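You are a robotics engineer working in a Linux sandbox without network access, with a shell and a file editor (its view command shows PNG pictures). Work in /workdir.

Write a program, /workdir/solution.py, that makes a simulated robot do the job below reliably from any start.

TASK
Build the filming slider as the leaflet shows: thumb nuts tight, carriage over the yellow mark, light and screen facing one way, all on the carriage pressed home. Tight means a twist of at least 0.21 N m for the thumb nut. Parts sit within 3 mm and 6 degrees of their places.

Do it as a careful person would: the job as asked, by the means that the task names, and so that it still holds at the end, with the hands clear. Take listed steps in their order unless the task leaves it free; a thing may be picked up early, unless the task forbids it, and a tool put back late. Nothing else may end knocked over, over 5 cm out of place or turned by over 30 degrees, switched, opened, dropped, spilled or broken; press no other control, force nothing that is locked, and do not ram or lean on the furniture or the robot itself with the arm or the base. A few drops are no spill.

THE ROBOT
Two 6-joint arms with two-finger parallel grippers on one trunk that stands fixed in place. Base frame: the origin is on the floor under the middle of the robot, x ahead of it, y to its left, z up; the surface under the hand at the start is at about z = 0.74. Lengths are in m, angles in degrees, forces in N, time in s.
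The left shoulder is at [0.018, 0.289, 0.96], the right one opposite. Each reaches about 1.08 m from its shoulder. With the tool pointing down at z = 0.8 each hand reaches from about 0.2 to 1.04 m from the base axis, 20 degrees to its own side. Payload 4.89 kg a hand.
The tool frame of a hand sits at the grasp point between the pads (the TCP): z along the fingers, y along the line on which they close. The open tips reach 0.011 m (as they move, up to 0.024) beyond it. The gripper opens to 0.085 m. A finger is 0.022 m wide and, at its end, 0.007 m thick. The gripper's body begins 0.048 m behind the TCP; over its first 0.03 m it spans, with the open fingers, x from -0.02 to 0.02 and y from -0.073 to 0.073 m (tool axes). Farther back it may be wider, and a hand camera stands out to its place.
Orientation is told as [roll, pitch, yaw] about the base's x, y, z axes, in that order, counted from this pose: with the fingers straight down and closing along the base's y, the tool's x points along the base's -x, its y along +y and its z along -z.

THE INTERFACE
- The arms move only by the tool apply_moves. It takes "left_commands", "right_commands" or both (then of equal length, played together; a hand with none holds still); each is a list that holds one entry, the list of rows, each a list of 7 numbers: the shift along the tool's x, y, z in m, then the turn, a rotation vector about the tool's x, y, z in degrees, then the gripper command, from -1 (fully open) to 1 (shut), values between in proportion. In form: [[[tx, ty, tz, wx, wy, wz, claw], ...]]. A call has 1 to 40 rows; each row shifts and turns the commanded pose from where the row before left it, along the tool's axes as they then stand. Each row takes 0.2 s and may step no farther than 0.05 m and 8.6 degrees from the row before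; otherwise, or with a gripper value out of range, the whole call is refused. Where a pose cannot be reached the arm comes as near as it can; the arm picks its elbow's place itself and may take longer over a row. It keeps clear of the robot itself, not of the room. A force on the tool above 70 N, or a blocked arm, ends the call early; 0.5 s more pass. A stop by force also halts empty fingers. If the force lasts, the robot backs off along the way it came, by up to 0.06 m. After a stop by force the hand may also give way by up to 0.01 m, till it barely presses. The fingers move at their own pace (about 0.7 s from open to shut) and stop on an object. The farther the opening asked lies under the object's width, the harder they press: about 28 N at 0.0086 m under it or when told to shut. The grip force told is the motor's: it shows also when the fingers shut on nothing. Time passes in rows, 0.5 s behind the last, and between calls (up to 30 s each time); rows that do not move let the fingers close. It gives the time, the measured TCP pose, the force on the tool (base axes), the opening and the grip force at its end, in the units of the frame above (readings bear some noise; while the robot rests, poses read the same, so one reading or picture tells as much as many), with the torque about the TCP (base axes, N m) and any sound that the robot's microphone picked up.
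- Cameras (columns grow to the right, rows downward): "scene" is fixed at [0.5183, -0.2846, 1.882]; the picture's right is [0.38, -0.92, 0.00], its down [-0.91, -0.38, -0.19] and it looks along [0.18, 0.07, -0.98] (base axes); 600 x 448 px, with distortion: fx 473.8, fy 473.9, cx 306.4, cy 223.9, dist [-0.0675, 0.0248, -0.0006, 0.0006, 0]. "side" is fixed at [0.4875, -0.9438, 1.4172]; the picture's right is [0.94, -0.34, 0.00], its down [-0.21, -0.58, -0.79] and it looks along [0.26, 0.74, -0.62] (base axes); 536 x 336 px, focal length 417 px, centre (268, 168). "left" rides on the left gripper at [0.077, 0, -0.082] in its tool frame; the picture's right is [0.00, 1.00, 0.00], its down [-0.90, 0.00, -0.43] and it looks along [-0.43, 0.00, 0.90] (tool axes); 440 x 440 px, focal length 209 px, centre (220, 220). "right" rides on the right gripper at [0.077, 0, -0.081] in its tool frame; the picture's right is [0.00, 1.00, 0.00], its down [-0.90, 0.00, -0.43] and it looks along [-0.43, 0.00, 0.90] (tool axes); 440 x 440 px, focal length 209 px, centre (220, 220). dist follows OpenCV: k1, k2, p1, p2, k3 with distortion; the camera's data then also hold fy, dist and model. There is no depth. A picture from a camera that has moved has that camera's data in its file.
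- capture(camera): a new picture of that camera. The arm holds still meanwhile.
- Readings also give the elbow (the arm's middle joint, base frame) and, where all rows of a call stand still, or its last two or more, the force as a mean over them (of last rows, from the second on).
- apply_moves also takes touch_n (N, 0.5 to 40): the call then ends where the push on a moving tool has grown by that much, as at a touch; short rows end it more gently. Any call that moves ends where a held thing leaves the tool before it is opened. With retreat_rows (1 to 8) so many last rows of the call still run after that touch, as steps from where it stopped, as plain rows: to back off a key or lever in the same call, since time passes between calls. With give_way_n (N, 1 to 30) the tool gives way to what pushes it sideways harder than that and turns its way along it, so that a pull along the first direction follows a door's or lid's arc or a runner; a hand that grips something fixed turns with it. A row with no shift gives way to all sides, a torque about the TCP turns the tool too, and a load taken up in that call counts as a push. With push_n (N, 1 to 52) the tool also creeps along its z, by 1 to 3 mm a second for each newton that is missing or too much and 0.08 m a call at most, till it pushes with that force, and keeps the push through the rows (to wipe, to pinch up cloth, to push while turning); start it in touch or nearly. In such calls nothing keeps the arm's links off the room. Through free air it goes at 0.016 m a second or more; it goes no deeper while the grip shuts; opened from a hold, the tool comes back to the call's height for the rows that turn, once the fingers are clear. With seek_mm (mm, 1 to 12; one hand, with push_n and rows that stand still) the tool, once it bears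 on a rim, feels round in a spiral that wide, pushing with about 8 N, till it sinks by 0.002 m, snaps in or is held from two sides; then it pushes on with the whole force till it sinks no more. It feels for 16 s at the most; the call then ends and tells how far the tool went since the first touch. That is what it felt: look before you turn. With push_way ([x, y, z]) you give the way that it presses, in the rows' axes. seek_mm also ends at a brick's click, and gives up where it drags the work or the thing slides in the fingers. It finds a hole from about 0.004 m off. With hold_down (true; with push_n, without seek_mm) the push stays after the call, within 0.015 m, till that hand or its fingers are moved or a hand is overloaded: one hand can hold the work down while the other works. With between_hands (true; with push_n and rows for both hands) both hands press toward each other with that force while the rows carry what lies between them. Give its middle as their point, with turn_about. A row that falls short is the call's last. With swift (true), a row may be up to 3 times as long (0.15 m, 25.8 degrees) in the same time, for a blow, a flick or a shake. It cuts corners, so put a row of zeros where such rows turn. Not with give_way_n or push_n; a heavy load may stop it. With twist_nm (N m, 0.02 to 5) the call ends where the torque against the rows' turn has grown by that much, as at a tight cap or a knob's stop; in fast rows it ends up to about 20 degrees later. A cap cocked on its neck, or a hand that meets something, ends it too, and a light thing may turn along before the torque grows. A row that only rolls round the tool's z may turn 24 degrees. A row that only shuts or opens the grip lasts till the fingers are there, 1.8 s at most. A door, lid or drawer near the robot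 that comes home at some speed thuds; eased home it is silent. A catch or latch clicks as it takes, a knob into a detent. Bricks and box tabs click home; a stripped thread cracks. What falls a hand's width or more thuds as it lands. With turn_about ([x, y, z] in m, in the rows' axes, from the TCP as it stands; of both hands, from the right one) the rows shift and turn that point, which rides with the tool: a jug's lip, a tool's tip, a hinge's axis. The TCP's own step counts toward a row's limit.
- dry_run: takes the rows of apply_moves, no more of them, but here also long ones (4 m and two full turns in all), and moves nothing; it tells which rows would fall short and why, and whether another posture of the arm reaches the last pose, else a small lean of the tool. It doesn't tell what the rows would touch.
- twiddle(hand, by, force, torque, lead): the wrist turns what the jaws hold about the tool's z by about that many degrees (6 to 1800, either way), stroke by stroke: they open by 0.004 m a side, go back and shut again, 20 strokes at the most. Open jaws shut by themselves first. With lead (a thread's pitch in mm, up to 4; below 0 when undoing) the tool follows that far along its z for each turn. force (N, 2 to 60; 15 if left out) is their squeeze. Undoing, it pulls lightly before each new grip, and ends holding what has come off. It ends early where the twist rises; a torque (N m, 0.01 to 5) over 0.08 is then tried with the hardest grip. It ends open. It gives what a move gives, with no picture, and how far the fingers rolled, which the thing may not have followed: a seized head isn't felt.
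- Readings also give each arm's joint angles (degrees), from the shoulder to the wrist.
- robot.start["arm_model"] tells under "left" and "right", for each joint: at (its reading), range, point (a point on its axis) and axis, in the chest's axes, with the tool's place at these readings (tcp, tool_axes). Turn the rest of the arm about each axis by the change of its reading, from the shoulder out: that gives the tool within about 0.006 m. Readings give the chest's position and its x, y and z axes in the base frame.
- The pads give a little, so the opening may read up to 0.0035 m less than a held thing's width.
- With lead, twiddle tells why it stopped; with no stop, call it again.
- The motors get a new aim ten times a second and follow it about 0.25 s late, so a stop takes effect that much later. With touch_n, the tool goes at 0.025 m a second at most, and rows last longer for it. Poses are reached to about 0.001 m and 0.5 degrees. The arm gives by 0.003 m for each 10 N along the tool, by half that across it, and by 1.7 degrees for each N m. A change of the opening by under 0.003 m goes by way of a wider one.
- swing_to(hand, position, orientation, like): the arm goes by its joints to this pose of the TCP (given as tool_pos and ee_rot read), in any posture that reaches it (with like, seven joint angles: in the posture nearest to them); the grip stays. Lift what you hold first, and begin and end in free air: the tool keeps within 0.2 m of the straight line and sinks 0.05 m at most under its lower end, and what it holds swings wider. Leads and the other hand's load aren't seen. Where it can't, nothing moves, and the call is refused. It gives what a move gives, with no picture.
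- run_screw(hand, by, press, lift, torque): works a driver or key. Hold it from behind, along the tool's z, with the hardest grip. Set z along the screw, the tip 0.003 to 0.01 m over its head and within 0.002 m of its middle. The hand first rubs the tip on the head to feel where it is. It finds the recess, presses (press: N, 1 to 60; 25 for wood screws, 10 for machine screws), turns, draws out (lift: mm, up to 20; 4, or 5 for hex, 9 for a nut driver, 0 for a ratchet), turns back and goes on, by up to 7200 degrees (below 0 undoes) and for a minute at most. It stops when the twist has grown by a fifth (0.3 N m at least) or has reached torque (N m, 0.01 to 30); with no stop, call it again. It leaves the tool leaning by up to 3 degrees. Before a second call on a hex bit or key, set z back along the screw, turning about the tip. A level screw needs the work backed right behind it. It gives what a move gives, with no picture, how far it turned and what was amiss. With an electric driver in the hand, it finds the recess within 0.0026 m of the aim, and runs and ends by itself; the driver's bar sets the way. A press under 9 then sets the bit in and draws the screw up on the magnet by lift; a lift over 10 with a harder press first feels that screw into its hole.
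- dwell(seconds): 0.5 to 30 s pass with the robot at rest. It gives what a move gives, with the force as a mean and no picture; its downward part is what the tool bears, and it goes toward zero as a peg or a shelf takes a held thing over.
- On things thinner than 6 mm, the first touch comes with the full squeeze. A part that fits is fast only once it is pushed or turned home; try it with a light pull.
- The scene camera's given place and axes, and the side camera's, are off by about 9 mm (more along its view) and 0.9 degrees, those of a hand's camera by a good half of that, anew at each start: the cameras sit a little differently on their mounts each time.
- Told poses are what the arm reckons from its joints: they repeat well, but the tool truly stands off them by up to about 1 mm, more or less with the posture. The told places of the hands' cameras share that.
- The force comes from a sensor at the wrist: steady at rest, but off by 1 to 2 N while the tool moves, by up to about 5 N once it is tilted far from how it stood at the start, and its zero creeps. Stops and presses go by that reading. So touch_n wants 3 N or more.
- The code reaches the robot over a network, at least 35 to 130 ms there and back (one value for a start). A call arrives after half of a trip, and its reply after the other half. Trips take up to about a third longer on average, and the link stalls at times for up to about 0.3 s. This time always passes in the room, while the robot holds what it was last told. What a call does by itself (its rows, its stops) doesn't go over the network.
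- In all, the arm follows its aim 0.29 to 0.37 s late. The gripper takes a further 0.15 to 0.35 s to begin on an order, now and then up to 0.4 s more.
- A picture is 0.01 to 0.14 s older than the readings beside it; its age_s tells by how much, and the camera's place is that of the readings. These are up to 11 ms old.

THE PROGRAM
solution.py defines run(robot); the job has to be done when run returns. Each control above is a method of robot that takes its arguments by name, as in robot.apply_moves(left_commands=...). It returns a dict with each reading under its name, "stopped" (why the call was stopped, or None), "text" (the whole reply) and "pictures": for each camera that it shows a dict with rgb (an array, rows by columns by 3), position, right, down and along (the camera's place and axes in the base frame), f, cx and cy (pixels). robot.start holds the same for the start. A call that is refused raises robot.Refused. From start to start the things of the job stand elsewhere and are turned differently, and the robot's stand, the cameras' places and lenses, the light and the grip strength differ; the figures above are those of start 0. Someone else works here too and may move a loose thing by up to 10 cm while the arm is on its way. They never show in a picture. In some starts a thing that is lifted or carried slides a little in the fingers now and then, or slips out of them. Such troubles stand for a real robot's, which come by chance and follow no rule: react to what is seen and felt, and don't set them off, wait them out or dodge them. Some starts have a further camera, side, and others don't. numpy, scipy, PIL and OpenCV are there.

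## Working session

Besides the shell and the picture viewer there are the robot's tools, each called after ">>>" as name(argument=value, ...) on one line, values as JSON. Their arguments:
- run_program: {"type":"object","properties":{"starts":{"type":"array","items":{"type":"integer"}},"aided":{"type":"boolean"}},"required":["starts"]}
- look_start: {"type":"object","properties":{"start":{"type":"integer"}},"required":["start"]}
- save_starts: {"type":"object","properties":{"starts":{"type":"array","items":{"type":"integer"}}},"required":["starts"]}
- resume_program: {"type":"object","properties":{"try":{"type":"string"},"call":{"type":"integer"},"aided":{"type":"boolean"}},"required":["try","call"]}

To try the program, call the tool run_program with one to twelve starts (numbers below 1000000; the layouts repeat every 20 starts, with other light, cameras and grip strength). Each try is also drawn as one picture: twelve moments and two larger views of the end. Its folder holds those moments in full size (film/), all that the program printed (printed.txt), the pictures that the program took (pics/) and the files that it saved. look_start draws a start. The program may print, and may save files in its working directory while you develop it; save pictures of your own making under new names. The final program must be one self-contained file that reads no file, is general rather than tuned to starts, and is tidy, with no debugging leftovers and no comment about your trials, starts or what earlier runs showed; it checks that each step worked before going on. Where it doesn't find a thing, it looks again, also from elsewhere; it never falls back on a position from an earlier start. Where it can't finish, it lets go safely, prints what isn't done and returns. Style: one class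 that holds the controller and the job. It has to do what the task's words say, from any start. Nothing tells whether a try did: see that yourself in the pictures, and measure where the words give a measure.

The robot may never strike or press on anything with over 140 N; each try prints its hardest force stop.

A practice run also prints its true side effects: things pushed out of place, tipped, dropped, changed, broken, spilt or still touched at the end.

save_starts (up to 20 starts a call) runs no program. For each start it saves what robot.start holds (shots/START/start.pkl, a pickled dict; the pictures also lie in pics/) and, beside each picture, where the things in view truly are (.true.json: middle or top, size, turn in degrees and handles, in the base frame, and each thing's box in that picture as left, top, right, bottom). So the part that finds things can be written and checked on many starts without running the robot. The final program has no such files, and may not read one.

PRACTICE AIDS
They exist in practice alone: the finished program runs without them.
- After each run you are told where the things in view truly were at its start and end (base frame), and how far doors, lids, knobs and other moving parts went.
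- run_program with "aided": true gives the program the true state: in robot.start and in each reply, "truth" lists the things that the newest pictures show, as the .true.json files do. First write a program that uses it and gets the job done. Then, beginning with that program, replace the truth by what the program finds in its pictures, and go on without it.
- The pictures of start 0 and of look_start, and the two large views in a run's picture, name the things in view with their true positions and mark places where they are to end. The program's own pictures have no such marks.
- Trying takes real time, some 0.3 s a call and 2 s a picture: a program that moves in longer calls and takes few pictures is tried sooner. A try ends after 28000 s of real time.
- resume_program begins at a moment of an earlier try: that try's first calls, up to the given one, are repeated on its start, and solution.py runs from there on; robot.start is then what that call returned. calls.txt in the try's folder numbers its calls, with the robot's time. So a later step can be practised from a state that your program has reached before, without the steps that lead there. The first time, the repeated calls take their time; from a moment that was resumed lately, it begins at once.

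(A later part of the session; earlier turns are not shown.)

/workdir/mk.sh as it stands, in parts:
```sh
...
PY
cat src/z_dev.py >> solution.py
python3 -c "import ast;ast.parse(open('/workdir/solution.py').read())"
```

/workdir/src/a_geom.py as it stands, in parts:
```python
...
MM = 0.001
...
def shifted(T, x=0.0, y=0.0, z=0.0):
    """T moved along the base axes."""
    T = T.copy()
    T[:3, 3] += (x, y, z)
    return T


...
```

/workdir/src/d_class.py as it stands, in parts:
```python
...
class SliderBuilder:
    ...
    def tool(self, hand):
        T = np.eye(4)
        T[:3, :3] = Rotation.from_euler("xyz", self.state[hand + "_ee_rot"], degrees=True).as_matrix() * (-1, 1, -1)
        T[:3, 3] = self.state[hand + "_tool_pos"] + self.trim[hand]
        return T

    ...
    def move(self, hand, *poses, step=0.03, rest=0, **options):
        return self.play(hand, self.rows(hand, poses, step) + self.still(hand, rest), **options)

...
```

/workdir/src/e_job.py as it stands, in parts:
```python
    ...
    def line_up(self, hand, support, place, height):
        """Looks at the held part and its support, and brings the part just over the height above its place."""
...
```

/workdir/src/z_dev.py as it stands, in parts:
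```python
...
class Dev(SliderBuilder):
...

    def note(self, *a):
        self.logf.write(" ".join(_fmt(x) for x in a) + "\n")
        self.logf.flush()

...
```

```bash
cd /workdir && cat src/c_vision.py; cut -c1-260 runs/018_start6/log.txt | head -90
```

```text
# ----------------------------------------------------------------------------------- pictures

def ramp(value, zero, one):
    return np.clip((value - zero) / (one - zero), 0, 1)


def project(view, points):
    """Pixels and depths of points in the base frame."""
    q = carry(inv(view.camera), points)
    depth = np.maximum(q[..., 2:], 0.005)
    return view.centre + view.f * q[..., :2] / depth, q[..., 2]


def on_plane(view, pixels, height):
    """Where the rays through pixels meet a level plane."""
    pixels = np.asarray(pixels, float)
    ray = np.concatenate([(pixels - view.centre) / view.f, np.ones_like(pixels[..., :1])], -1) @ view.camera[:3, :3].T
    return view.camera[:3, 3] + ray * (height - view.camera[2, 3]) / np.minimum(ray[..., 2:], -1e-3)


def silhouette(view, shape, T, size=None, origin=(0, 0)):
    """The mask of a shape in a view, or in a window of it."""
    mask = np.zeros(view.rgb.shape[:2] if size is None else size, np.uint8)
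    for hull in shape.hulls:
        pixels, depth = project(view, carry(T, hull))
        if depth.min() > 0.005:
            corners = cv2.convexHull(np.round((pixels - origin) * 8).astype(np.int32))
            cv2.fillConvexPoly(mask, corners, 255, cv2.LINE_8, 3)
    return mask > 0


def grow(mask, pixels):
    return cv2.dilate(mask.astype(np.uint8), cv2.getStructuringElement(cv2.MORPH_ELLIPSE, (2 * pixels + 1,) * 2)) > 0


def edge_channels(rgb):
    """Brightness and two colour differences, in which edges are sought."""
    level = 60 * (rgb.astype(np.float32) / 90) ** 1.5
    red, green, blue = cv2.split(level)
    return cv2.merge([(red + green + blue) / 3, 0.7 * (red - blue), 0.7 * (green - (red + blue) / 2)])


def tints(rgb):
    """Red against green, green against blue and the brightness, all as logarithms."""
    red, green, blue = cv2.split(np.log(cv2.GaussianBlur(rgb.astype(np.float32), (0, 0), 0.6) + 8))
    return np.dstack([red - green, green - blue, green])


def table_tint(tint, mask):
    """The tint of the table: the commonest warm colour among the masked pixels."""
    pixels = tint[mask][::3]
    warm = pixels[(pixels[:, 1] > 0.12) & (pixels[:, 1] < 0.55) & (np.abs(pixels[:, 0] - 0.15) < 0.3)]
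    if len(warm) < 300:
        return None
    middle = np.median(warm, 0)
    for spread in (0.08, 0.05, 0.03):
        near = warm[norm((warm - middle) * (1, 1, 0.15), axis=1) < spread]
        middle = near.mean(0) if len(near) else middle
    return middle


def colour_maps(tint):
    """How surely each pixel has each colour, from its tint against the table's."""
    red, yellow, bright = np.moveaxis(tint, 2, 0)
    blue = ramp(red, -0.25, -0.5) * ramp(yellow, -0.2, -0.4)
    grey = ramp(red + yellow, -0.08, -0.26)
    dark = ramp(bright, -0.5, -0.9) * ramp(red, 0.12, 0.04)
    return {"blue": blue,
            "red": ramp(red, 0.25, 0.65) * ramp(yellow, 0.45, 0.25),
            "orange": ramp(red, 0.12, 0.28) * ramp(yellow, 0.25, 0.5),
            "yellow": ramp(red, 0.25, 0.15) * ramp(yellow, 0.15, 0.4),
            "plain": np.maximum(grey, dark) * (1 - blue),
            "pale": ramp(bright, -0.6, -0.3),
            "paper": ramp(red + yellow, -0.1, -0.22) * ramp(bright, 0.0, 0.2) * (1 - blue)}


def visible_edges(view, thing, things):
    """The thing's edge points that the view shows: in the base frame, as pixels, and their normals."""
    eye = view.camera[:3, 3]
    local_eye = carry(inv(thing.pose), eye)
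    points, tangents = edges_from(thing.shape, local_eye)
    seen = ~hides(thing.shape, points, local_eye)
    points, tangents = carry(thing.pose, points[seen]), tangents[seen] @ thing.pose[:3, :3].T
    pixels, depth = project(view, points)
    along = project(view, points + 1e-4 * tangents)[0] - pixels
    length = norm(along, axis=1)
    seen = ((depth > 0.02) & (pixels > 4).all(1) & (pixels < np.array(view.rgb.shape[1::-1]) - 5).all(1)
            & (length * depth > 0.25e-4 * view.f))
    blockers = [] if thing.shape is FINGER_EDGES else [(view.gripper, view.tool, 0.0008)]
    blockers += [(other.shape, other.pose, -0.0002) for other in things if other is not thing]
    for shape, T, margin in blockers:
        ray, middle = points[seen] - eye, carry(T, shape.middle) - eye
        if (norm(np.cross(ray, middle), axis=1) < shape.radius * norm(ray, axis=1)).any():
            seen[seen] = ~hides(shape, carry(inv(T), points[seen]), carry(inv(T), eye), margin)
    along = along[seen] / length[seen, None]
    return points[seen], pixels[seen], np.c_[-along[:, 1], along[:, 0]]


def nearest_edges(view, pixels, normals, reach):
    """How far along each normal the picture has an edge, and how surely."""
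    steps = np.arange(-reach - 1, reach + 1.01, 0.5)
    profile = 0
    for aside in (-1, 0, 1):
        at = (pixels + aside * normals[:, ::-1] * (-1, 1))[:, None] + steps[:, None] * normals[:, None]
        profile = profile + cv2.remap(view.channels, at.astype(np.float32), None, cv2.INTER_CUBIC,
                                      borderMode=cv2.BORDER_REPLICATE) / 3
    slope, steps = norm(profile[:, 2:] - profile[:, :-2], axis=2), steps[1:-1]
    peak = (slope[:, 1:-1] >= slope[:, 2:]) & (slope[:, 1:-1] > slope[:, :-2])
    merit = peak * np.minimum(slope[:, 1:-1], 25) * np.exp(-0.5 * (steps[1:-1] / (0.6 * reach)) ** 2)
    best, rows = merit.argmax(1) + 1, np.arange(len(pixels))
    before, top, after = slope[rows, best - 1], slope[rows, best], slope[rows, best + 1]
    offset = steps[best] + 0.5 * np.clip(0.5 * (before - after) / np.minimum(before - 2 * top + after, -1e-6), -1, 1)
    return offset, ramp(top, 2, 12) * (merit.max(1) > 0)


def edge_terms(view, thing, things, reach):
    """For each visible edge point: its place, pixels gained per metre moved, pixels to go, and its weight."""
    points, pixels, normals = visible_edges(view, thing, things)
    offset, sure = nearest_edges(view, pixels, normals, reach) if len(points) else np.zeros((2, 0))
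    q = carry(inv(view.camera), points)
    pull = view.f / q[:, 2:] * np.c_[normals, -(normals * q[:, :2]).sum(1) / q[:, 2]]
    weight = sure / (1 + (offset / (0.3 * reach)) ** 2) ** 2 / 1.2 ** 2
    return points, pull @ view.camera[:3, :3].T, offset, weight


def leverage(frame, points, pull):
    """Pixels gained by each shift and turn along a frame's axes."""
    local = pull @ frame[:3, :3]
    return np.c_[local, np.cross(carry(inv(frame), points), local)]


def best_step(terms, sigma, total):
    """The weighted least-squares step for (jacobian, offset, weight) terms, held back by the expected errors."""
    jacobian, offset, weight = (np.concatenate(column) for column in zip(*terms))
    jacobian = jacobian * sigma
    normal = jacobian.T @ (jacobian * weight[:, None]) + np.eye(len(sigma))
    return sigma * np.linalg.solve(normal, jacobian.T @ (weight * offset) - total / sigma)


def fit(views, things, others, shift, turn, frame=None, reaches=(5, 4, 3, 2, 2)):
    """Moves things as one till their edges lie on those of the views; the others may hide them.

    shift and turn are the expected errors, in millimetres and degrees, along the frame's axes.
    """
    frame = pose(*things[0].pose[:3, 3]) if frame is None else frame
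    sigma = np.maximum(np.r_[np.broadcast_to(shift, 3) * MM, np.broadcast_to(turn, 3) * DEG], 1e-8)
    total = np.zeros(6)
    for reach in reaches:
        terms = [edge_terms(view, thing, others, reach) for view in views for thing in things]
        step = best_step([(leverage(frame, *term[:2]), *term[2:]) for term in terms], sigma, total)
        total += step
        motion = frame @ twist(step) @ inv(frame)
        frame = motion @ frame
        for thing in things:
            thing.pose = motion @ thing.pose


def rough_mount(views):
    """A camera's shift from its told place, judged by the fingertips, which stand still in its pictures."""
    view = views[0]
    picture = cv2.GaussianBlur(np.median([each.channels[..., 0] for each in views], 0), (0, 0), 1.2)
    strength = np.sqrt(np.hypot(*np.gradient(picture)))
    shifts = MM * np.mgrid[-16:17, -16:17, -26:27:2].reshape(3, -1).T
    q = carry(inv(view.told) @ view.tool, FINGER_EDGES.points) - shifts[:, None]
    pixels = np.clip(np.round(view.centre + view.f * q[..., :2] / q[..., 2:]), 0, min(picture.shape) - 1).astype(int)
    return pose(*shifts[strength[pixels[..., 1], pixels[..., 0]].sum(1).argmax()])


def fit_mounts(views, bed, mounts, reaches):
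    """Fits the cameras' places on the hands and the bed's pose to the edges of the bed and the open fingers."""
    sigma = np.r_[np.tile([0.005] * 3 + [0.7 * DEG] * 3, 2), 0.008, 0.008, 0.002, 1e-8, 1e-8, 2 * DEG]
    for reach in reaches:
        terms = []
        for view in views:
            for thing in (bed, Record(shape=FINGER_EDGES, pose=view.tool)):
                points, pull, offset, weight = edge_terms(view, thing, [], reach)
                jacobian = np.zeros((len(points), 3, 6))
                jacobian[:, HANDS.index(view.hand)] = -leverage(view.camera, points, pull)
                jacobian[:, 2] = leverage(bed.pose, points, pull) * (thing is bed)
                terms.append((jacobian.reshape(-1, 18), offset, weight))
        steps = [twist(step) for step in best_step(terms, sigma, np.zeros(18)).reshape(3, 6)]
        bed.pose = bed.pose @ steps[2]
        for hand, step in zip(HANDS, steps):
            mounts[hand] = mounts[hand] @ step
        for view in views:
            view.camera = view.told @ mounts[view.hand]


def edge_match(view, thing, things):
    """The share of the thing's visible edge points that lie on an edge of the picture, and their count."""
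    points, pixels, normals = visible_edges(view, thing, things)
    if len(points) < 4:
        return 0.0, len(points)
    offset, sure = nearest_edges(view, pixels, normals, 2)
    return float(np.mean(ramp(sure, 0, 0.5) * ramp(np.abs(offset), 1.3, 0.6))), len(points)


def agreement(views, thing, things):
    """The share of the thing's edge points in all the views that lie on an edge."""
    shares, counts = np.transpose([edge_match(view, thing, things) for view in views])
    return shares @ counts / (counts.sum() + 5)


def best_fit(views, thing, things, kicks, shift, turn, frame=None, reaches=(5, 4, 3, 2, 2)):
    """Fits a thing from its pose and from poses kicked along the frame's axes; keeps the best and gives its agreement."""
    frame = pose(*carry(thing.pose, thing.shape.middle), yaw_of(thing.pose)) if frame is None else frame
    start, best = thing.pose, (-1.0, thing.pose)
    for kick in [np.zeros(6), *kicks]:
        thing.pose = frame @ twist(kick) @ inv(frame) @ start
        fit(views, [thing], things, shift, turn, frame, reaches)
        score = agreement(views, thing, things)
        if score > best[0] + 0.01:
            best = (score, thing.pose)
        if score > 0.9:
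            break
    thing.pose = best[1]
    return best[0]


def traced(view, thing, things):
    """A shape that consists of the thing's edges just where the view shows them."""
    points, pixels, normals = visible_edges(view, thing, things)
    offset, sure = nearest_edges(view, pixels, normals, 3)
    across = view.camera[:3, :2]
    points = points + (normals * (offset * project(view, points)[1] / view.f)[:, None]) @ across.T
    shape = Record(**{**vars(thing.shape), "boxes": [], "rods": []})
    shape.points = carry(inv(thing.pose), points[sure > 0.5])
    shape.tangents = (normals[sure > 0.5, ::-1] * (1, -1)) @ across.T @ thing.pose[:3, :3]
    return shape


def colour_of(view, thing):
    if thing.name == "bed":
        return np.maximum(view.colours["plain"], view.colours["yellow"])
    return view.colours[thing.colour]


def colour_match(view, thing, things=()):
    """How well the thing's colour fills its silhouette and ends there, and the share of it in view."""
    mask = silhouette(view, thing.shape, thing.pose)
    pixels = project(view, carry(thing.pose, np.vstack(thing.shape.hulls)))[0]
    if mask.sum() < 20:
        return 0.0, 0.0
    usable = view.open.copy()
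    for other in things:
        if other is not thing and norm(other.pose[:3, 3] - thing.pose[:3, 3]) < 0.4:
            usable &= ~grow(silhouette(view, other.shape, other.pose), 1)
    framed = np.prod(np.ptp(np.clip(pixels, 0, mask.shape[::-1]), axis=0) / np.ptp(pixels, axis=0))
    inner, outer = mask & usable, grow(mask, 2 + int(0.1 * mask.sum() ** 0.5)) & ~mask & usable
    if inner.sum() < 20 or outer.sum() < 10:
        return 0.0, 0.0
    colour = colour_of(view, thing)
    return float(colour[inner].mean() - colour[outer].mean()), float(framed * inner.sum() / mask.sum())


def best_match(view, thing, colour, seed, yaws, slack, rest):
    """The best pose near a seed point among some yaws, found by sliding the silhouette over a colour map."""
    best = (-1.0, None)
    for yaw in yaws:
        T = pose(yaw=yaw) @ rest
        T = shifted(T, *(seed[:2] - carry(T, thing.shape.middle)[:2]))
        pixels, depth = project(view, carry(T, np.vstack(thing.shape.hulls)))
        if depth.min() < 0.02 or np.ptp(pixels, axis=0).max() > 900:
            continue
        origin = np.floor(pixels.min(0)).astype(int) - 8
        size = np.ceil(pixels.max(0)).astype(int) + 8 - origin
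        mask = silhouette(view, thing.shape, T, tuple(size[::-1]), origin)
        ring = grow(mask, min(2 + int(0.1 * mask.sum() ** 0.5), 7)) & ~mask
        template = (mask / mask.sum() - ring / ring.sum()).astype(np.float32)
        window = cv2.warpAffine(colour, np.float32([[1, 0, slack - origin[0]], [0, 1, slack - origin[1]]]),
                                tuple(int(n) for n in size + 2 * slack), flags=cv2.INTER_NEAREST)
        _, score, _, at = cv2.minMaxLoc(cv2.matchTemplate(window, template, cv2.TM_CCORR))
        if score > best[0]:
            middle = carry(T, thing.shape.middle)
            moved = on_plane(view, project(view, middle)[0] + at - slack, middle[2])
            best = (score, shifted(T, *(moved - middle)))
    return best


def candidates(view, thing, rest, ignore=()):
    """Poses at which the view may show the thing, lying as rest tells; ignore lists known things."""
    usable = view.open.copy()
    for other in ignore:
        usable &= ~grow(silhouette(view, other.shape, other.pose), 2)
    colour = colour_of(view, thing)
    signed = ((colour - 0.5) * usable).astype(np.float32)
    height = carry(rest, thing.shape.middle)[2]
    extent = np.sort(thing.shape.high - thing.shape.low)
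    blobs = cv2.morphologyEx(((colour > 0.5) & usable).astype(np.uint8), cv2.MORPH_CLOSE, np.ones((3, 3), np.uint8))
    _, _, stats, centres = cv2.connectedComponentsWithStats(blobs)
    period = thing.period if tilt_of(rest) < 1 else 360
    turn = np.clip(0.3 / thing.shape.radius, 3, 15)
    found = []
    for (_, _, width, tall, area), centre in zip(stats[1:], centres[1:]):
        seed = on_plane(view, centre, height)
        scale = view.f / max(project(view, seed)[1], 0.01)
        if scale < 250 or not 0.2 * extent[2] * extent[0] < area / scale ** 2 < 3 * extent[2] * extent[1] + 0.04:
            continue
        slack = int(max(6, (max(width, tall) - 0.6 * extent[2] * scale) / 2))
        score, T = best_match(view, thing, signed, seed, np.arange(0, period or 1, 2 * turn), slack, rest)
        if score > 0.25:
            first = yaw_of(T @ inv(rest))
            yaws = first + turn * np.array([-1, -0.5, 0, 0.5, 1]) if period else [0]
            score, T = best_match(view, thing, signed, carry(T, thing.shape.middle), yaws, 6, rest)
            if score > 0.4:
                found.append((score, T))
    return sorted(found, key=lambda pair: -pair[0])


def new_thing(name, T=None):
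    k = KINDS[name]
    return Record(name=name, shape=k.shape, colour=k.colour, period=k.period, pose=T, support=None, place=None)


def leaflet_pose(views, bed):
    """Where the leaflet leans behind the bed: its border is paper, and what lies round it is not."""
    border = np.vstack([np.linspace((-200, 0), (200, 0), 15)] + [np.linspace((213 * s, 10), (213 * s, 130), 7)
                                                                  for s in SIDES])
    inward = np.array([(0, 7)] * 15 + [(-7 * s, 0) for s in SIDES for _ in range(7)])
    points = carry(LEAFLET_SLOPE, MM * np.c_[np.vstack([border + inward, border - inward]), np.zeros(2 * len(border))])
    shifts = MM * np.mgrid[-240:241:8, 100:361:7, 0:1].reshape(3, -1).T
    best = (-np.inf, None)
    for yaw in range(-20, 21, 2):
        score = 0
        for view in views:
            paper = np.where(view.open, view.colours["paper"], np.nan).astype(np.float32)
            pixels = project(view, carry(bed.pose, carry(pose(yaw=yaw), points) + shifts[:, None]))[0]
            seen = cv2.remap(paper, pixels.astype(np.float32), None, cv2.INTER_NEAREST, borderValue=np.nan)
            score = score + np.nansum(seen[:, :len(border)] - seen[:, len(border):], 1)
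        best = max(best, (score.max(), bed.pose @ pose(*shifts[score.argmax()], yaw)), key=lambda pair: pair[0])
    return best


def facing(views, thing, things):
    """Above 0 if the views show the thing's pale face where its pose has it, below 0 if on the other side."""
    low, high = thing.shape.boxes[-1]
    vote = 0.0
    for view in views:
        eye = view.camera[:3, 3]
        side = np.sign(carry(inv(thing.pose), eye)[1])
        points = carry(thing.pose, [[x * high[0], side * high[1], low[2] + z * (high[2] - low[2])]
                                    for x in np.linspace(-0.5, 0.5, 5) for z in (0.45, 0.6, 0.75)])
        sight = eye - points.mean(0)
        square = abs(sight @ thing.pose[:3, 1]) / norm(sight)
        pixels = np.round(project(view, points)[0]).astype(int)
        seen = (pixels >= 0).all(1) & (pixels < view.open.shape[::-1]).all(1)
        for other in things:
            if other is not thing:
                seen &= ~hides(other.shape, carry(inv(other.pose), points), carry(inv(other.pose), eye))
        column, row = pixels[seen].T
        pale = (2 * view.colours["pale"][row, column] - 1) * view.open[row, column]
        vote += ramp(square, 0.2, 0.5) * side * PALE_SIDE[thing.name] * pale.sum() / len(points)
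    return vote
CHECKPOINT 30
STEP saddle right (-6.102 1.384e-12 1.177e-12) 7.116
   #31 65.0 apply r 15  (0.5208 0.1711 0.8544) F (0.1 0 0.2) T (0 0.03 0.02) w 0.0851 0 
   #32 look right 
sight saddle 0.5918 (0.894 271)
   #33 67.6 apply r 7  (0.5212 0.1724 0.7941) F (0.1 -0.4 0.2) T (0.04 0.03 0) w 0.0416 0 
   #34 look right 
sight saddle 0.5851 (0.8801 276)
   #35 68.9 apply r 1  (0.5219 0.1713 0.7893) F (0 -0.2 0) T (0 0.01 0.01) w 0.0416 0.2 
   #36 70.6 apply r 5 {'touch_n': 7} (0.5212 0.1721 0.7692) F (0.4 -0.3 0.1) T (0.02 0.07 0.02) w 0.0416 0 
   #37 71.6 apply r 1  (0.5212 0.1723 0.7685) F (-0.3 -0.4 -0.2) T (0.02 -0.02 0.01) w 0.0416 0.2 
   #38 73.1 apply r 2  (0.5211 0.1723 0.7684) F (-0.2 -0.3 0.3) T (-0.03 -0.01 0) w 0.03 39.8 
   #39 look right 
match (0.7729 265)
grasped 0.03 [-0.28 0.34 -0.00 | 0.00 -0.00 -0.03] [-0.10 0.73 0.27 | 0.40 0.30 -0.07]
   #40 75.0 apply r 5  (0.522 0.1723 0.8038) F (0.1 -0.3 -1.9) T (0.03 0.01 0) w 0.03 40 
   #41 78.8 apply r 15  (0.6153 -0.2137 0.858) F (-0.2 0.2 -1.3) T (-0.05 -0.02 -0.02) w 0.03 39.6 
   #42 80.6 apply r 5  (0.6152 -0.2138 0.8462) F (0 -0.4 -0.7) T (0.03 0.02 0.02) w 0.03 39.8 
   #43 look right 
hold 0.9701 [-0.01 -0.05 -0.01 | -0.00 0.00 -0.01]
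bed [-1.17 0.15 0.24 | -0.02 0.00 0.04] (0.9038 225)
gauge 0.9038
hover [1.38 -1.15 65.18 | 0.02 0.40 -0.04]
   #44 82.3 apply r 4  (0.6164 -0.2119 0.8368) F (0.1 -0.5 -0.9) T (0.08 0.02 -0.01) w 0.03 39.3 
   #45 look right 
hold 0.9732 [0.07 -0.01 0.04 | -0.00 0.01 -0.00]
bed [-0.21 0.09 -0.02 | -0.02 -0.00 -0.01] (0.8435 223)
gauge 0.8435
hover [0.13 0.08 56.35 | -0.09 -0.09 -0.02]
   #46 83.9 apply r 3  (0.6165 -0.2118 0.8341) F (0.2 -0.4 -0.9) T (0.05 0.06 0.02) w 0.03 39.3 
near [0.03 0.18 53.65 | -0.09 -0.09 -0.02]
   #47 90.8 apply r 31 {'touch_n': 4} (0.6161 -0.2118 0.7876) F (-0.3 -0.5 -0.7) T (0.07 -0.04 0.02) w 0.03 40 
   #48 94.0 apply r 12 {'touch_n': 3.5} (0.6161 -0.212 0.7817) F (-0.3 0 -1.4) T (0 -0.03 0.02) w 0.03 39.9 
down [0.29 0.00 1.26 | 0.31 -0.19 -0.02] ()
   #49 95.3 apply r 3  (0.6162 -0.212 0.7814) F (0.7 -0.1 2.3) T (0.04 0.15 0.01) w 0.03 39.3 
pressed True 3.2 [0.24 0.00 0.95 | 0.11 -0.09 -0.02] ()
felt True 3.2 [0.24 0.00 0.95 | 0.11 -0.09 -0.02] ()
   #50 97.2 apply r 2  (0.6162 -0.2119 0.7807) F (-0.2 -0.7 0.1) T (0.07 0.01 0.01) w 0.0412 0.2 
   #51 98.7 apply r 4  (0.6162 -0.2121 0.8119) F (0.2 0.1 -0.7) T (-0.01 0.04 -0.01) w 0.0412 0 
   #52 100.3 apply r 4  (0.6161 -0.2122 0.8521) F (-0.1 -0.1 -0.5) T (0 -0.01 -0.05) w 0.0851 0.1 
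   #53 look right 
bed [0.04 -0.12 0.06 | -0.03 0.05 -0.08] (0.8435 432)
gauge 0.8666
placed saddle [0.07 -0.03 -0.31 | -0.31 0.05 -0.01] (0.9133 266)
CHECKPOINT 53
STEP saddle left (85.35 -3.485e-12 -1.268e-12) 7.289
   #54 106.0 apply r 21  (0.4196 -0.6612 1.04) F (-0.2 0.1 -0.6) T (-0.04 0 -0.01) w 0.0851 0 
   #55 110.6 apply l 19  (0.5597 0.2674 0.8562) F (0 -0.4 0.4) T (0.05 0.02 0.02) w 0.0851 0.1 
   #56 look left 
sight saddle 0.516 (0.8166 271)
   #57 113.1 apply l 7  (0.559 0.2673 0.7963) F (0.5 -0.4 0.4) T (0.05 0.09 0.02) w 0.0412 0.1 
   #58 look left 
sight saddle 0.4796 (0.7595 293)
   #59 114.6 apply l 1  (0.5592 0.2675 0.7904) F (0.1 -0.7 0.7) T (0.08 0.03 0.01) w 0.0412 0.1 
   #60 116.3 apply l 5 {'touch_n': 7} (0.5583 0.2677 0.7703) F (0.4 -0.4 0.7) T (0.05 0.08 0.02) w 0.0412 0.1 
   #61 117.2 apply l 1  (0.5583 0.2675 0.7703) F (0.3 -0.7 0.3) T (0.1 0.07 0.01) w 0.0412 0 
   #62 119.0 apply l 2  (0.5594 0.2674 0.7702) F (0.2 -0.3 0.1) T (0.03 0.07 0.02) w 0.03 39.5 
   #63 look left 
match (0.6759 263)
grasped 0.03 [0.52 0.04 -0.00 | 0.00 -0.00 0.01] [0.02 0.01 -0.20 | -0.10 -0.10 0.09]
   #64 120.9 apply l 5  (0.5593 0.267 0.8046) F (0.3 -0.8 -1.2) T (0.11 0.06 -0.01) w 0.03 39.4 
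   #65 124.9 apply l 16  (0.6241 0.0983 0.8598) F (0.5 -0.2 -1) T (0.02 0.1 0.01) w 0.03 39.9 
   #66 126.7 apply l 5  (0.6254 0.0989 0.8486) F (0.3 -0.8 -0.5) T (0.12 0.04 0.03) w 0.03 40.2 
   #67 look left 
hold 0.9011 [0.00 -0.01 0.00 | -0.00 0.01 0.01]
bed [1.81 -0.35 0.33 | -0.01 -0.01 -0.01] (0.9155 271)
gauge 0.9155
hover [-2.17 0.35 65.87 | -0.10 -0.18 0.11]
   #68 128.6 apply l 5  (0.6246 0.0957 0.8387) F (0.1 -0.6 -0.5) T (0.07 0.03 0.02) w 0.03 39.5 
   #69 look left 
hold 0.8849 [0.03 0.05 0.03 | 0.00 0.02 0.01]
bed [0.54 0.21 -0.13 | 0.01 0.01 0.12] (0.8627 258)
gauge 0.8627
hover [0.40 -0.28 56.39 | -0.04 0.09 -0.41]
   #70 130.2 apply l 3  (0.6254 0.0961 0.8352) F (0.1 -0.2 -0.8) T (0.03 0.04 0.02) w 0.03 40 
near [-0.02 0.51 52.89 | -0.04 0.09 -0.41]
   #71 131.3 apply l 2  (0.6254 0.0961 0.8347) F (0.4 0 -0.5) T (-0.02 0.07 0.01) w 0.03 40 
near [-0.02 0.51 52.39 | -0.04 0.09 0.09]
   #72 132.5 apply l 2  (0.6253 0.0963 0.833) F (0.5 -0.3 -0.7) T (0.02 0.07 0.03) w 0.03 39.8 
near [-0.22 0.40 50.69 | -0.04 0.09 0.09]
   #73 133.6 apply l 2  (0.6245 0.0964 0.8325) F (0.4 0 -0.4) T (-0.01 0.07 0.02) w 0.03 40.1 
near [-0.30 -0.40 50.19 | -0.04 0.09 0.09]
   #74 140.2 apply l 29 {'touch_n': 4} (0.6249 0.0963 0.7891) F (0.2 -0.4 -0.4) T (0.06 0.03 0) w 0.03 39.7 
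   #75 143.1 apply l 11 {'touch_n': 3.5} (0.6252 0.0965 0.7837) F (0 -0.7 -0.5) T (0.1 0.01 0.01) w 0.03 39.8 
down [-0.41 0.29 1.39 | -0.04 0.09 0.09] ()
   #76 144.5 apply l 3  (0.6253 0.0964 0.7833) F (0.9 -0.3 2) T (0 0.05 0.02) w 0.03 40 
pressed True 2.4 [-0.26 0.44 0.99 | 0.06 -0.01 0.09] ()
felt True 2.4 [-0.26 0.44 0.99 | 0.06 -0.01 0.09] ()
   #77 146.4 apply l 2  (0.6251 0.0964 0.7822) F (0.2 -0.8 0.9) T (0.11 0.06 0) w 0.0412 0.1 
   #78 148.0 apply l 4  (0.6247 0.0963 0.814) F (0.6 -0.4 -0.6) T (0.05 0.09 0) w 0.0412 0 
```

```bash
cd /workdir && python3 - <<'E'
import re
s=open('src/z_dev.py').read()
if 'BIAS' not in s:
    s=s.replace('''    def note(self, *a):''','''    def line_up(self, hand, *a):
        super().line_up(hand, *a)
        if BIAS:
            b = BIAS.pop(0)
            self.move(hand, shifted(self.tool(hand), b[0] * MM, b[1] * MM), rest=1)

    def note(self, *a):''')
    open('src/z_dev.py','w').write(s)
m=open('mk.sh').read()
if 'BIAS' not in m:
    m=m.replace("PY\ncat src/z_dev","print('BIAS = %s'%os.environ.get('BIAS','None'))\nPY\ncat src/z_dev")
    open('mk.sh','w').write(m)
E
cat mk.sh; STOP=2 BIAS='[(1.3,0.5),(-0.6,-2.0)]' sh mk.sh 017_start6 30
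```

```text
cd /workdir
cat src/a_geom.py src/b_kinds.py src/c_vision.py src/d_class.py src/e_job.py > solution.py
python3 - "$@" >> solution.py <<'PY'
import sys,glob,pickle,base64
if len(sys.argv)>2:
    R=pickle.load(open(sorted(glob.glob('/workdir/runs/%s*'%sys.argv[1]))[0]+'/record.pkl','rb'))
    print('RESUME = %r'%base64.b64encode(R['states'][int(sys.argv[2])]))
else: print('RESUME = None')
import os
print('STOP = %s'%os.environ.get('STOP','None'))
print('BIAS = %s'%os.environ.get('BIAS','None'))
PY
cat src/z_dev.py >> solution.py
python3 -c "import ast;ast.parse(open('/workdir/solution.py').read())"
```

>>> resume_program(try="017_start6", call=30)

```text
start 6: the program ran to its end; ended at 177 s after 71 calls; force stops 0; side effects: none; picture: runs/019_start6/film.png
truly, at the start (base frame, m): slider bed middle [0.62, -0.058, 0.77], turned -91.0 degrees; rail saddle middle [0.522, 0.172, 0.75], turned 84.0 degrees; carbon rail middle [0.469, -0.071, 0.751], turned -95.0 degrees; rail clamp middle [0.496, -0.303, 0.746], turned 124.0 degrees; rail saddle middle [0.558, 0.267, 0.75], turned -5.0 degrees; carbon rail middle [0.509, -0.075, 0.751], turned -95.0 degrees; rail clamp middle [0.52, -0.414, 0.746], turned 157.0 degrees; slider carriage middle [0.701, 0.234, 0.755], turned -174.0 degrees; phone middle [0.763, -0.308, 0.779], turned -68.0 degrees; thumb nut middle [0.689, 0.332, 0.748], turned -147.0 degrees; thumb nut middle [0.541, -0.542, 0.748], turned 154.0 degrees; riser block middle [0.488, 0.325, 0.758], turned -117.0 degrees; phone cradle middle [0.668, -0.412, 0.791], turned -101.0 degrees; top bar middle [0.762, -0.056, 0.751], turned -115.0 degrees; mini light panel middle [0.765, 0.135, 0.766], turned -10.0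 degrees; microphone middle [0.584, 0.388, 0.768], turned -7.0 degrees
truly, at the end (base frame, m): slider bed middle [0.62, -0.058, 0.77], turned -91.0 degrees; rail saddle middle [0.617, -0.213, 0.763], turned 89.0 degrees; carbon rail middle [0.469, -0.071, 0.751], turned -95.0 degrees; rail clamp middle [0.496, -0.303, 0.746], turned 124.0 degrees; rail saddle middle [0.624, 0.096, 0.763], turned -92.0 degrees; carbon rail middle [0.509, -0.075, 0.751], turned -95.0 degrees; rail clamp middle [0.52, -0.414, 0.746], turned 157.0 degrees; slider carriage middle [0.701, 0.234, 0.755], turned -174.0 degrees; phone middle [0.763, -0.308, 0.779], turned -68.0 degrees; thumb nut middle [0.689, 0.332, 0.748], turned -147.0 degrees; thumb nut middle [0.541, -0.542, 0.748], turned 154.0 degrees; riser block middle [0.488, 0.325, 0.758], turned -117.0 degrees; phone cradle middle [0.668, -0.412, 0.791], turned -101.0 degrees; top bar middle [0.762, -0.056, 0.751], turned -115.0 degrees; mini light panel middle [0.765, 0.135, 0.766], turned -10.0 degrees; microphone middle [0.584, 0.388, 0.768], turned -7.0 degrees
Traceback (most recent call last):
  File "solution.py", line 1597, in run
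    b.build()
    ~~~~~~~^^
  File "solution.py", line 1484, in build
    self.checkpoint()
    ~~~~~~~~~~~~~~~^^
  File "solution.py", line 1532, in checkpoint
    raise KeyboardInterrupt
KeyboardInterrupt

built 2 calls 101 cpu 4 []
```

```bash
cd /workdir && grep -v "^hold\|^bed\|^gauge\|^sight\|look" runs/019_start6/log.txt | cut -c1-330 | sed -n '14,120p'
```

```text
hover [0.94 -0.88 65.42 | 0.12 -0.01 -0.23]
   #44 82.7 apply r 4  (0.617 -0.2122 0.8376) F (0 -0.3 -0.9) T (0.03 0.02 0) w 0.03 39.7 
hover [0.33 0.30 56.97 | 0.11 -0.00 0.32]
   #46 84.2 apply r 3  (0.617 -0.2124 0.8334) F (0 -0.2 -1.1) T (0.02 0.02 0.01) w 0.03 39.8 
near [0.53 0.31 52.77 | 0.11 -0.00 0.32]
   #47 85.3 apply r 2  (0.6171 -0.2124 0.8331) F (0.1 -0.1 -1) T (-0.01 0.05 0.01) w 0.03 39.7 
near [0.53 0.41 52.47 | 0.11 -0.00 -0.18]
   #48 86.5 apply r 2  (0.6165 -0.2119 0.8308) F (0 -0.2 -0.9) T (0 0.01 0) w 0.03 39.8 
near [0.04 -0.20 50.16 | 0.11 -0.00 -0.18]
   #49 87.6 apply r 2  (0.6176 -0.2114 0.8315) F (0 -0.4 -1) T (0.04 0.01 0) w 0.03 39.7 
   #50 89.2 apply r 29 {'touch_n': 4} (0.6177 -0.2118 0.8287) F (0.1 -0.6 -1) T (-0.03 0.03 0.02) w 0.03 39.9 stopped in row 4 (right hand): the force on the tool changed by as muc
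down [-0.08 0.99 48.07 | 0.11 -0.00 -0.18] ()
   #51 90.6 apply r 3  (0.6177 -0.2118 0.8284) F (-0.4 -0.8 -1.3) T (0.02 -0.01 0.01) w 0.03 39.5 
   #52 91.9 apply r 3  (0.6178 -0.2118 0.827) F (-0.2 -0.3 -0.9) T (0 0.01 0.02) w 0.03 39.6 
   #53 93.2 apply r 3  (0.6178 -0.2118 0.8266) F (-0.2 -0.4 -0.7) T (0.03 0.01 0.02) w 0.03 39.8 
   #54 94.6 apply r 3  (0.618 -0.2119 0.8253) F (-0.2 -0.2 -1.1) T (0.02 0.01 0.02) w 0.03 39.5 
   #55 96.0 apply r 3  (0.618 -0.2119 0.8249) F (0 -0.3 -1.1) T (0.03 0.01 0.02) w 0.03 40 
   #56 97.3 apply r 3  (0.6178 -0.2118 0.8238) F (-0.2 -0.1 -1.1) T (-0.01 0.01 0.02) w 0.03 39.7 
   #57 98.6 apply r 3  (0.6178 -0.2118 0.8238) F (-0.4 -0.3 -0.8) T (0.03 -0.02 0.01) w 0.03 39.7 
   #58 100.1 apply r 3  (0.618 -0.2119 0.8224) F (-0.3 -0.4 -0.9) T (0.06 0.01 0.01) w 0.03 39.9 
   #59 101.4 apply r 3  (0.618 -0.2119 0.822) F (-0.2 -0.4 -0.8) T (0.05 0.03 0.01) w 0.03 39.7 
   #60 102.8 apply r 3  (0.6177 -0.2118 0.8206) F (-0.1 -0.4 -1) T (0.03 0.03 0) w 0.03 39.9 
   #61 104.1 apply r 3  (0.6177 -0.2118 0.8202) F (0 -0.6 -0.7) T (0.08 0.03 0) w 0.03 39.8 
   #62 105.5 apply r 3  (0.6177 -0.2119 0.8191) F (-0.2 -0.1 -0.7) T (0 0 0) w 0.03 39.7 
   #63 106.8 apply r 3  (0.6177 -0.2119 0.8187) F (-0.3 -0.3 -0.8) T (0.02 -0.02 0) w 0.03 40.3 
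   #64 108.2 apply r 3  (0.6178 -0.2117 0.8172) F (-0.6 -0.1 -0.6) T (-0.02 -0.07 0.01) w 0.03 39.6 
pressed False 0.4 [-0.19 1.10 36.57 | 0.11 -0.00 -0.18] ()
   #65 115.6 apply r 3 {'push_n': 9, 'seek_mm': 3} (0.6167 -0.2126 0.7815) F (-0.3 -0.3 0.7) T (0 -0.02 0.02) w 0.03 39.7 stopped in row 3 (right hand): it sank and bears again, or is held fro
      >  (the right tool went since the first touch: [-0.0012, -0.0009, -0.033])
felt True 1.7 [0.74 0.03 0.86 | 0.11 -0.00 0.12] ()
   #66 117.3 apply r 2  (0.6167 -0.2125 0.7816) F (-0.1 -0.1 -0.4) T (0.01 -0.01 0.01) w 0.0412 0.2 
   #67 118.9 apply r 4  (0.6163 -0.2125 0.8132) F (0.2 -0.3 -0.6) T (0.03 0.03 0) w 0.0412 0 
   #68 120.5 apply r 4  (0.6164 -0.2126 0.8524) F (0.3 -0.2 -0.9) T (0.02 0.04 -0.02) w 0.0851 0 
placed saddle [0.26 0.04 -0.37 | -0.32 0.03 0.13] (0.8727 266)
CHECKPOINT 69
STEP saddle left (85.35 -3.485e-12 -1.268e-12) 7.29
   #70 126.0 apply r 21  (0.4176 -0.6598 1.04) F (-0.1 0.2 0) T (-0.06 0 0) w 0.0851 0 
   #71 130.6 apply l 19  (0.5592 0.2672 0.8559) F (0.3 -0.5 0.5) T (0.06 0.04 0.02) w 0.0851 0 
   #73 133.2 apply l 7  (0.5592 0.2672 0.7959) F (0.4 -0.5 0.6) T (0.06 0.08 0.02) w 0.0412 0 
   #75 134.6 apply l 1  (0.5593 0.2673 0.7901) F (0.6 -1 0.3) T (0.14 0.1 0.01) w 0.0412 0.1 
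   #76 136.4 apply l 5 {'touch_n': 7} (0.5584 0.2674 0.7701) F (0.1 -0.2 0.5) T (0.02 0.03 0.02) w 0.0412 0.1 
   #77 137.3 apply l 1  (0.5593 0.2671 0.7698) F (0 -0.3 0.1) T (0.04 0.01 0.01) w 0.0412 0.1 
   #78 139.1 apply l 2  (0.5593 0.2671 0.7699) F (0.3 -0.3 0.3) T (0.04 -0.01 0.01) w 0.03 39.8 
match (0.6232 265)
grasped 0.03 [0.60 0.17 0.00 | 0.00 0.00 -0.40] [-0.06 0.37 0.03 | 0.00 0.10 0.03]
   #80 141.0 apply l 5  (0.559 0.267 0.8046) F (1.1 -0.3 -1.8) T (0.02 0.17 0) w 0.03 39.4 
   #81 145.0 apply l 16  (0.6253 0.0989 0.86) F (0.4 -0.4 -1.1) T (0.05 0.09 0.01) w 0.03 39.3 
   #82 146.8 apply l 5  (0.625 0.0978 0.8481) F (0.2 -0.8 0.1) T (0.11 0.05 0.02) w 0.03 39.5 
hover [-1.12 0.47 65.61 | -0.01 0.01 -0.35]
   #84 148.5 apply l 4  (0.6243 0.0972 0.8384) F (0.8 -0.6 -0.6) T (0.09 0.14 0.01) w 0.03 39.8 
hover [-0.86 -0.48 56.36 | -0.02 0.01 0.16]
   #86 150.0 apply l 3  (0.6238 0.0961 0.8351) F (0.2 0.1 -1.1) T (-0.03 0.06 0.02) w 0.03 40 
near [0.25 -0.96 53.06 | -0.02 0.01 0.16]
   #87 151.2 apply l 2  (0.625 0.0969 0.8339) F (0.2 -0.7 -1) T (0.1 0.04 0.01) w 0.03 40.1 
near [-0.57 0.23 51.86 | -0.02 0.01 0.16]
   #88 152.3 apply l 2  (0.6249 0.0962 0.8332) F (0.1 -1.1 -0.6) T (0.15 0.04 0.01) w 0.03 39.9 
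near [0.13 0.14 51.16 | -0.02 0.01 0.16]
   #89 153.5 apply l 2  (0.6242 0.0941 0.8326) F (0.2 -0.3 -0.9) T (0.04 0.05 0.01) w 0.03 39.6 
   #90 155.0 apply l 29 {'touch_n': 4} (0.6244 0.0943 0.8311) F (0.1 -0.3 0.7) T (0.03 0 0.01) w 0.03 39.4 stopped in row 5 (left hand): the force on the tool changed by as much
down [2.04 -0.31 49.06 | -0.02 0.01 0.16] ()
   #91 156.3 apply l 3  (0.6244 0.0943 0.8311) F (0.3 -0.4 0.3) T (0.03 0.04 0.03) w 0.03 40.2 
   #92 157.7 apply l 3  (0.6244 0.0943 0.8311) F (0 -0.2 2.6) T (0.04 0.05 0.02) w 0.03 40 
   #93 159.0 apply l 3  (0.6244 0.0943 0.8311) F (-0.6 0.4 5) T (0.01 0.06 0.02) w 0.03 40.2 
   #94 160.4 apply l 3  (0.6245 0.0942 0.8311) F (-1 0.1 7.2) T (0.1 0.08 0.03) w 0.03 39.7 
   #95 161.7 apply l 3  (0.6245 0.0942 0.831) F (-1.7 0.3 9.2) T (0.12 0.07 0.04) w 0.03 39.8 
pressed False 10.1 [2.09 -0.21 48.96 | -0.02 0.11 0.16] ()
   #96 169.9 apply l 3 {'push_n': 9, 'seek_mm': 3} (0.6251 0.0967 0.7833) F (-0.1 -1 0.4) T (0.13 0.03 0) w 0.03 39.7 stopped in row 3 (left hand): it sank and bears again, or is held from
      >  (the left tool went since the first touch: [0.0004, 0.0026, -0.0478])
down [0.13 0.63 1.27 | 0.58 -1.00 -0.25] ()
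   #97 171.2 apply l 3  (0.6251 0.0967 0.7833) F (-0.5 -0.9 2.7) T (0.17 0.01 0.03) w 0.03 40.2 
pressed True 3.6 [0.13 0.63 1.27 | 0.58 -1.00 -0.25] ()
felt True 3.6 [0.13 0.63 1.27 | 0.58 -1.00 -0.25] ()
   #98 173.2 apply l 2  (0.6252 0.0968 0.7823) F (0.1 -0.7 0.4) T (0.11 0.01 0.01) w 0.0412 0 
   #99 174.7 apply l 4  (0.6247 0.0969 0.8137) F (0 -0.7 0) T (0.09 0.01 -0.02) w 0.0412 0 
   #100 176.3 apply l 4  (0.6256 0.0965 0.8541) F (-0.1 -0.3 -0.2) T (0.04 0.01 -0.01) w 0.0851 0.1 
placed saddle [0.02 0.41 -0.65 | -0.21 -0.04 -0.03] (0.7713 252)
Traceback (most recent call last):
  File "solution.py", line 1597, in run
    b.build()
    ~~~~~~~^^
  File "solution.py", line 1484, in build
    self.checkpoint()
    ~~~~~~~~~~~~~~~^^
  File "solution.py", line 1532, in checkpoint
    raise KeyboardInterrupt
KeyboardInterrupt
```

```bash
cd /workdir && grep CHECKPOINT runs/017_start0/log.txt | head -3; STOP=2 BIAS='[(1.5,0.5),(-0.6,-1.5)]' sh mk.sh 017_start0 30
```

```text
CHECKPOINT 30
CHECKPOINT 139
CHECKPOINT 257
```

>>> resume_program(try="017_start0", call=30)

```text
start 0: the program ran to its end; ended at 184 s after 69 calls; force stops 0; side effects: none; picture: runs/020_start0/film.png
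truly, at the start (base frame, m): slider bed middle [0.796, -0.123, 0.77], turned -95.0 degrees; rail saddle middle [0.949, 0.248, 0.75], turned 88.0 degrees; carbon rail middle [0.62, -0.104, 0.751], turned -95.0 degrees; rail clamp middle [0.648, -0.318, 0.746], turned 86.0 degrees; rail saddle middle [0.836, 0.281, 0.75], turned 8.0 degrees; carbon rail middle [0.659, -0.107, 0.751], turned -95.0 degrees; rail clamp middle [0.732, -0.401, 0.746], turned -22.0 degrees; slider carriage middle [0.78, 0.137, 0.755], turned 91.0 degrees; phone middle [0.87, -0.414, 0.779], turned -108.0 degrees; thumb nut middle [0.676, 0.143, 0.748], turned 92.0 degrees; thumb nut middle [0.629, -0.412, 0.748], turned 180.0 degrees; riser block middle [0.718, 0.232, 0.758], turned 63.0 degrees; phone cradle middle [0.835, -0.578, 0.791], turned 11.0 degrees; top bar middle [0.898, -0.139, 0.751], turned -88.0 degrees; mini light panel middle [0.927, 0.075, 0.766], turned 105.0 degrees; microphone middle [0.924, 0.372, 0.768], turned -68.0 degrees
truly, at the end (base frame, m): slider bed middle [0.796, -0.123, 0.77], turned -95.0 degrees; rail saddle middle [0.781, -0.278, 0.763], turned 85.0 degrees; carbon rail middle [0.62, -0.104, 0.751], turned -95.0 degrees; rail clamp middle [0.648, -0.318, 0.746], turned 86.0 degrees; rail saddle middle [0.81, 0.031, 0.763], turned 85.0 degrees; carbon rail middle [0.659, -0.107, 0.751], turned -95.0 degrees; rail clamp middle [0.732, -0.401, 0.746], turned -22.0 degrees; slider carriage middle [0.78, 0.137, 0.755], turned 91.0 degrees; phone middle [0.87, -0.414, 0.779], turned -108.0 degrees; thumb nut middle [0.676, 0.143, 0.748], turned 92.0 degrees; thumb nut middle [0.629, -0.412, 0.748], turned 180.0 degrees; riser block middle [0.718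, 0.232, 0.758], turned 63.0 degrees; phone cradle middle [0.835, -0.578, 0.791], turned 11.0 degrees; top bar middle [0.898, -0.139, 0.751], turned -88.0 degrees; mini light panel middle [0.927, 0.075, 0.766], turned 105.0 degrees; microphone middle [0.924, 0.372, 0.768], turned -68.0 degrees
Traceback (most recent call last):
  File "solution.py", line 1597, in run
    b.build()
    ~~~~~~~^^
  File "solution.py", line 1484, in build
    self.checkpoint()
    ~~~~~~~~~~~~~~~^^
  File "solution.py", line 1532, in checkpoint
    raise KeyboardInterrupt
KeyboardInterrupt

built 2 calls 99 cpu 4 []
```

```bash
cd /workdir && grep -v "^hold\|^bed\|^gauge\|^sight\|look" runs/020_start0/log.txt | cut -c1-230 | grep -v "apply . [1-7]  (" | head -60
```

```text
CHECKPOINT 30
STEP saddle left (-1.506 32 -4.832e-13) 45.07
   #31 69.3 apply r 22  (0.418 -0.6592 1.039) F (0.2 0.4 0) T (-0.11 0.04 0) w 0.0853 0 
   #32 75.2 apply l 25  (0.9349 0.2458 0.8522) F (2 1.2 -0.5) T (-0.15 0.23 -0.11) w 0.0853 0.1 
   #37 81.1 apply l 4 {'touch_n': 7} (0.9358 0.2488 0.7731) F (1.9 1.3 -0.6) T (-0.17 0.21 -0.11) w 0.0412 0.1 
match (0.7371 217)
grasped 0.03 [0.08 -0.28 0.00 | -0.00 -0.00 -0.51] [0.17 -0.52 0.16 | 0.20 -0.17 -0.73]
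   #42 91.1 apply l 19  (0.7685 -0.2738 0.8644) F (1.9 1.6 -1.8) T (-0.21 0.2 -0.15) w 0.03 27.7 
hover [0.22 0.11 66.96 | -0.26 -0.01 -0.24]
hover [-0.41 0.57 55.47 | -0.06 0.15 0.07]
near [0.07 -0.39 52.97 | -0.06 0.15 0.07]
   #49 99.8 apply l 30 {'touch_n': 4} (0.7721 -0.2755 0.834) F (2.1 1 0.3) T (-0.16 0.18 -0.1) w 0.03 28.3 stopped in row 6 (left hand): the force on the tool changed by as much
down [-0.57 0.76 49.27 | -0.06 0.06 0.02] ()
pressed False 10.6 [-0.40 0.99 49.26 | 0.34 0.07 0.12] ()
   #58 118.5 apply l 3 {'push_n': 9, 'seek_mm': 3} (0.7677 -0.2767 0.7861) F (2.9 1.6 1.3) T (-0.15 0.19 -0.12) w 0.03 27.4 stopped in row 3 (left hand): it sank and bears again, or is held from
      >  (the left tool went since the first touch: [-0.0043, -0.0008, -0.0478])
felt True 3.1 [1.48 -3.65 1.32 | -0.36 -0.62 -0.50] ()
placed saddle [0.56 -1.19 0.53 | -0.58 -0.32 0.20] (0.7829 268)
CHECKPOINT 62
STEP saddle left (-82.28 -1.009e-12 8.752e-13) 7.922
   #63 128.9 apply l 17  (0.8361 0.2813 0.8559) F (0.1 0.3 -0.1) T (-0.05 0.02 0.01) w 0.0853 0 
   #68 134.6 apply l 5 {'touch_n': 7} (0.8364 0.2809 0.7706) F (0.2 0 -0.1) T (0 0.03 0.01) w 0.0412 0.1 
match (0.6967 262)
grasped 0.03 [-0.21 -0.06 -0.00 | 0.00 0.00 -0.09] [-0.06 -0.44 0.20 | 0.10 0.30 -0.21]
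   #73 143.2 apply l 15  (0.8108 0.0313 0.8609) F (-0.1 0.3 -1.1) T (-0.03 0 0.01) w 0.03 27.8 
hover [-0.92 -0.21 66.96 | 0.20 -0.09 -0.12]
hover [-0.04 0.13 55.36 | -0.02 0.31 0.38]
near [0.03 0.28 53.36 | -0.51 0.10 0.38]
   #80 152.6 apply l 31 {'touch_n': 4} (0.8104 0.0303 0.8256) F (0.4 1.4 -1.4) T (-0.04 0.07 0.01) w 0.03 27.3 stopped in row 10 (left hand): the force on the tool changed by as muc
down [1.08 -0.18 43.36 | -0.41 0.11 0.08] ()
pressed False 4.3 [1.03 -0.23 34.26 | -0.31 0.21 0.08] ()
   #95 179.0 apply l 3 {'push_n': 9, 'seek_mm': 3} (0.8109 0.0316 0.7839) F (0.6 0.2 0.6) T (-0.03 0.07 0.01) w 0.03 27.9 stopped in row 3 (left hand): it sank and bears again, or is held from
      >  (the left tool went since the first touch: [0.0008, 0.0013, -0.0326])
felt True 1.6 [0.69 0.36 1.67 | -0.11 -1.79 0.08] ()
placed saddle [-0.02 0.30 -0.37 | -0.07 0.15 0.48] (0.8428 252)
Traceback (most recent call last):
  File "solution.py", line 1597, in run
    b.build()
    ~~~~~~~^^
  File "solution.py", line 1484, in build
    self.checkpoint()
    ~~~~~~~~~~~~~~~^^
  File "solution.py", line 1532, in checkpoint
    raise KeyboardInterrupt
KeyboardInterrupt
```

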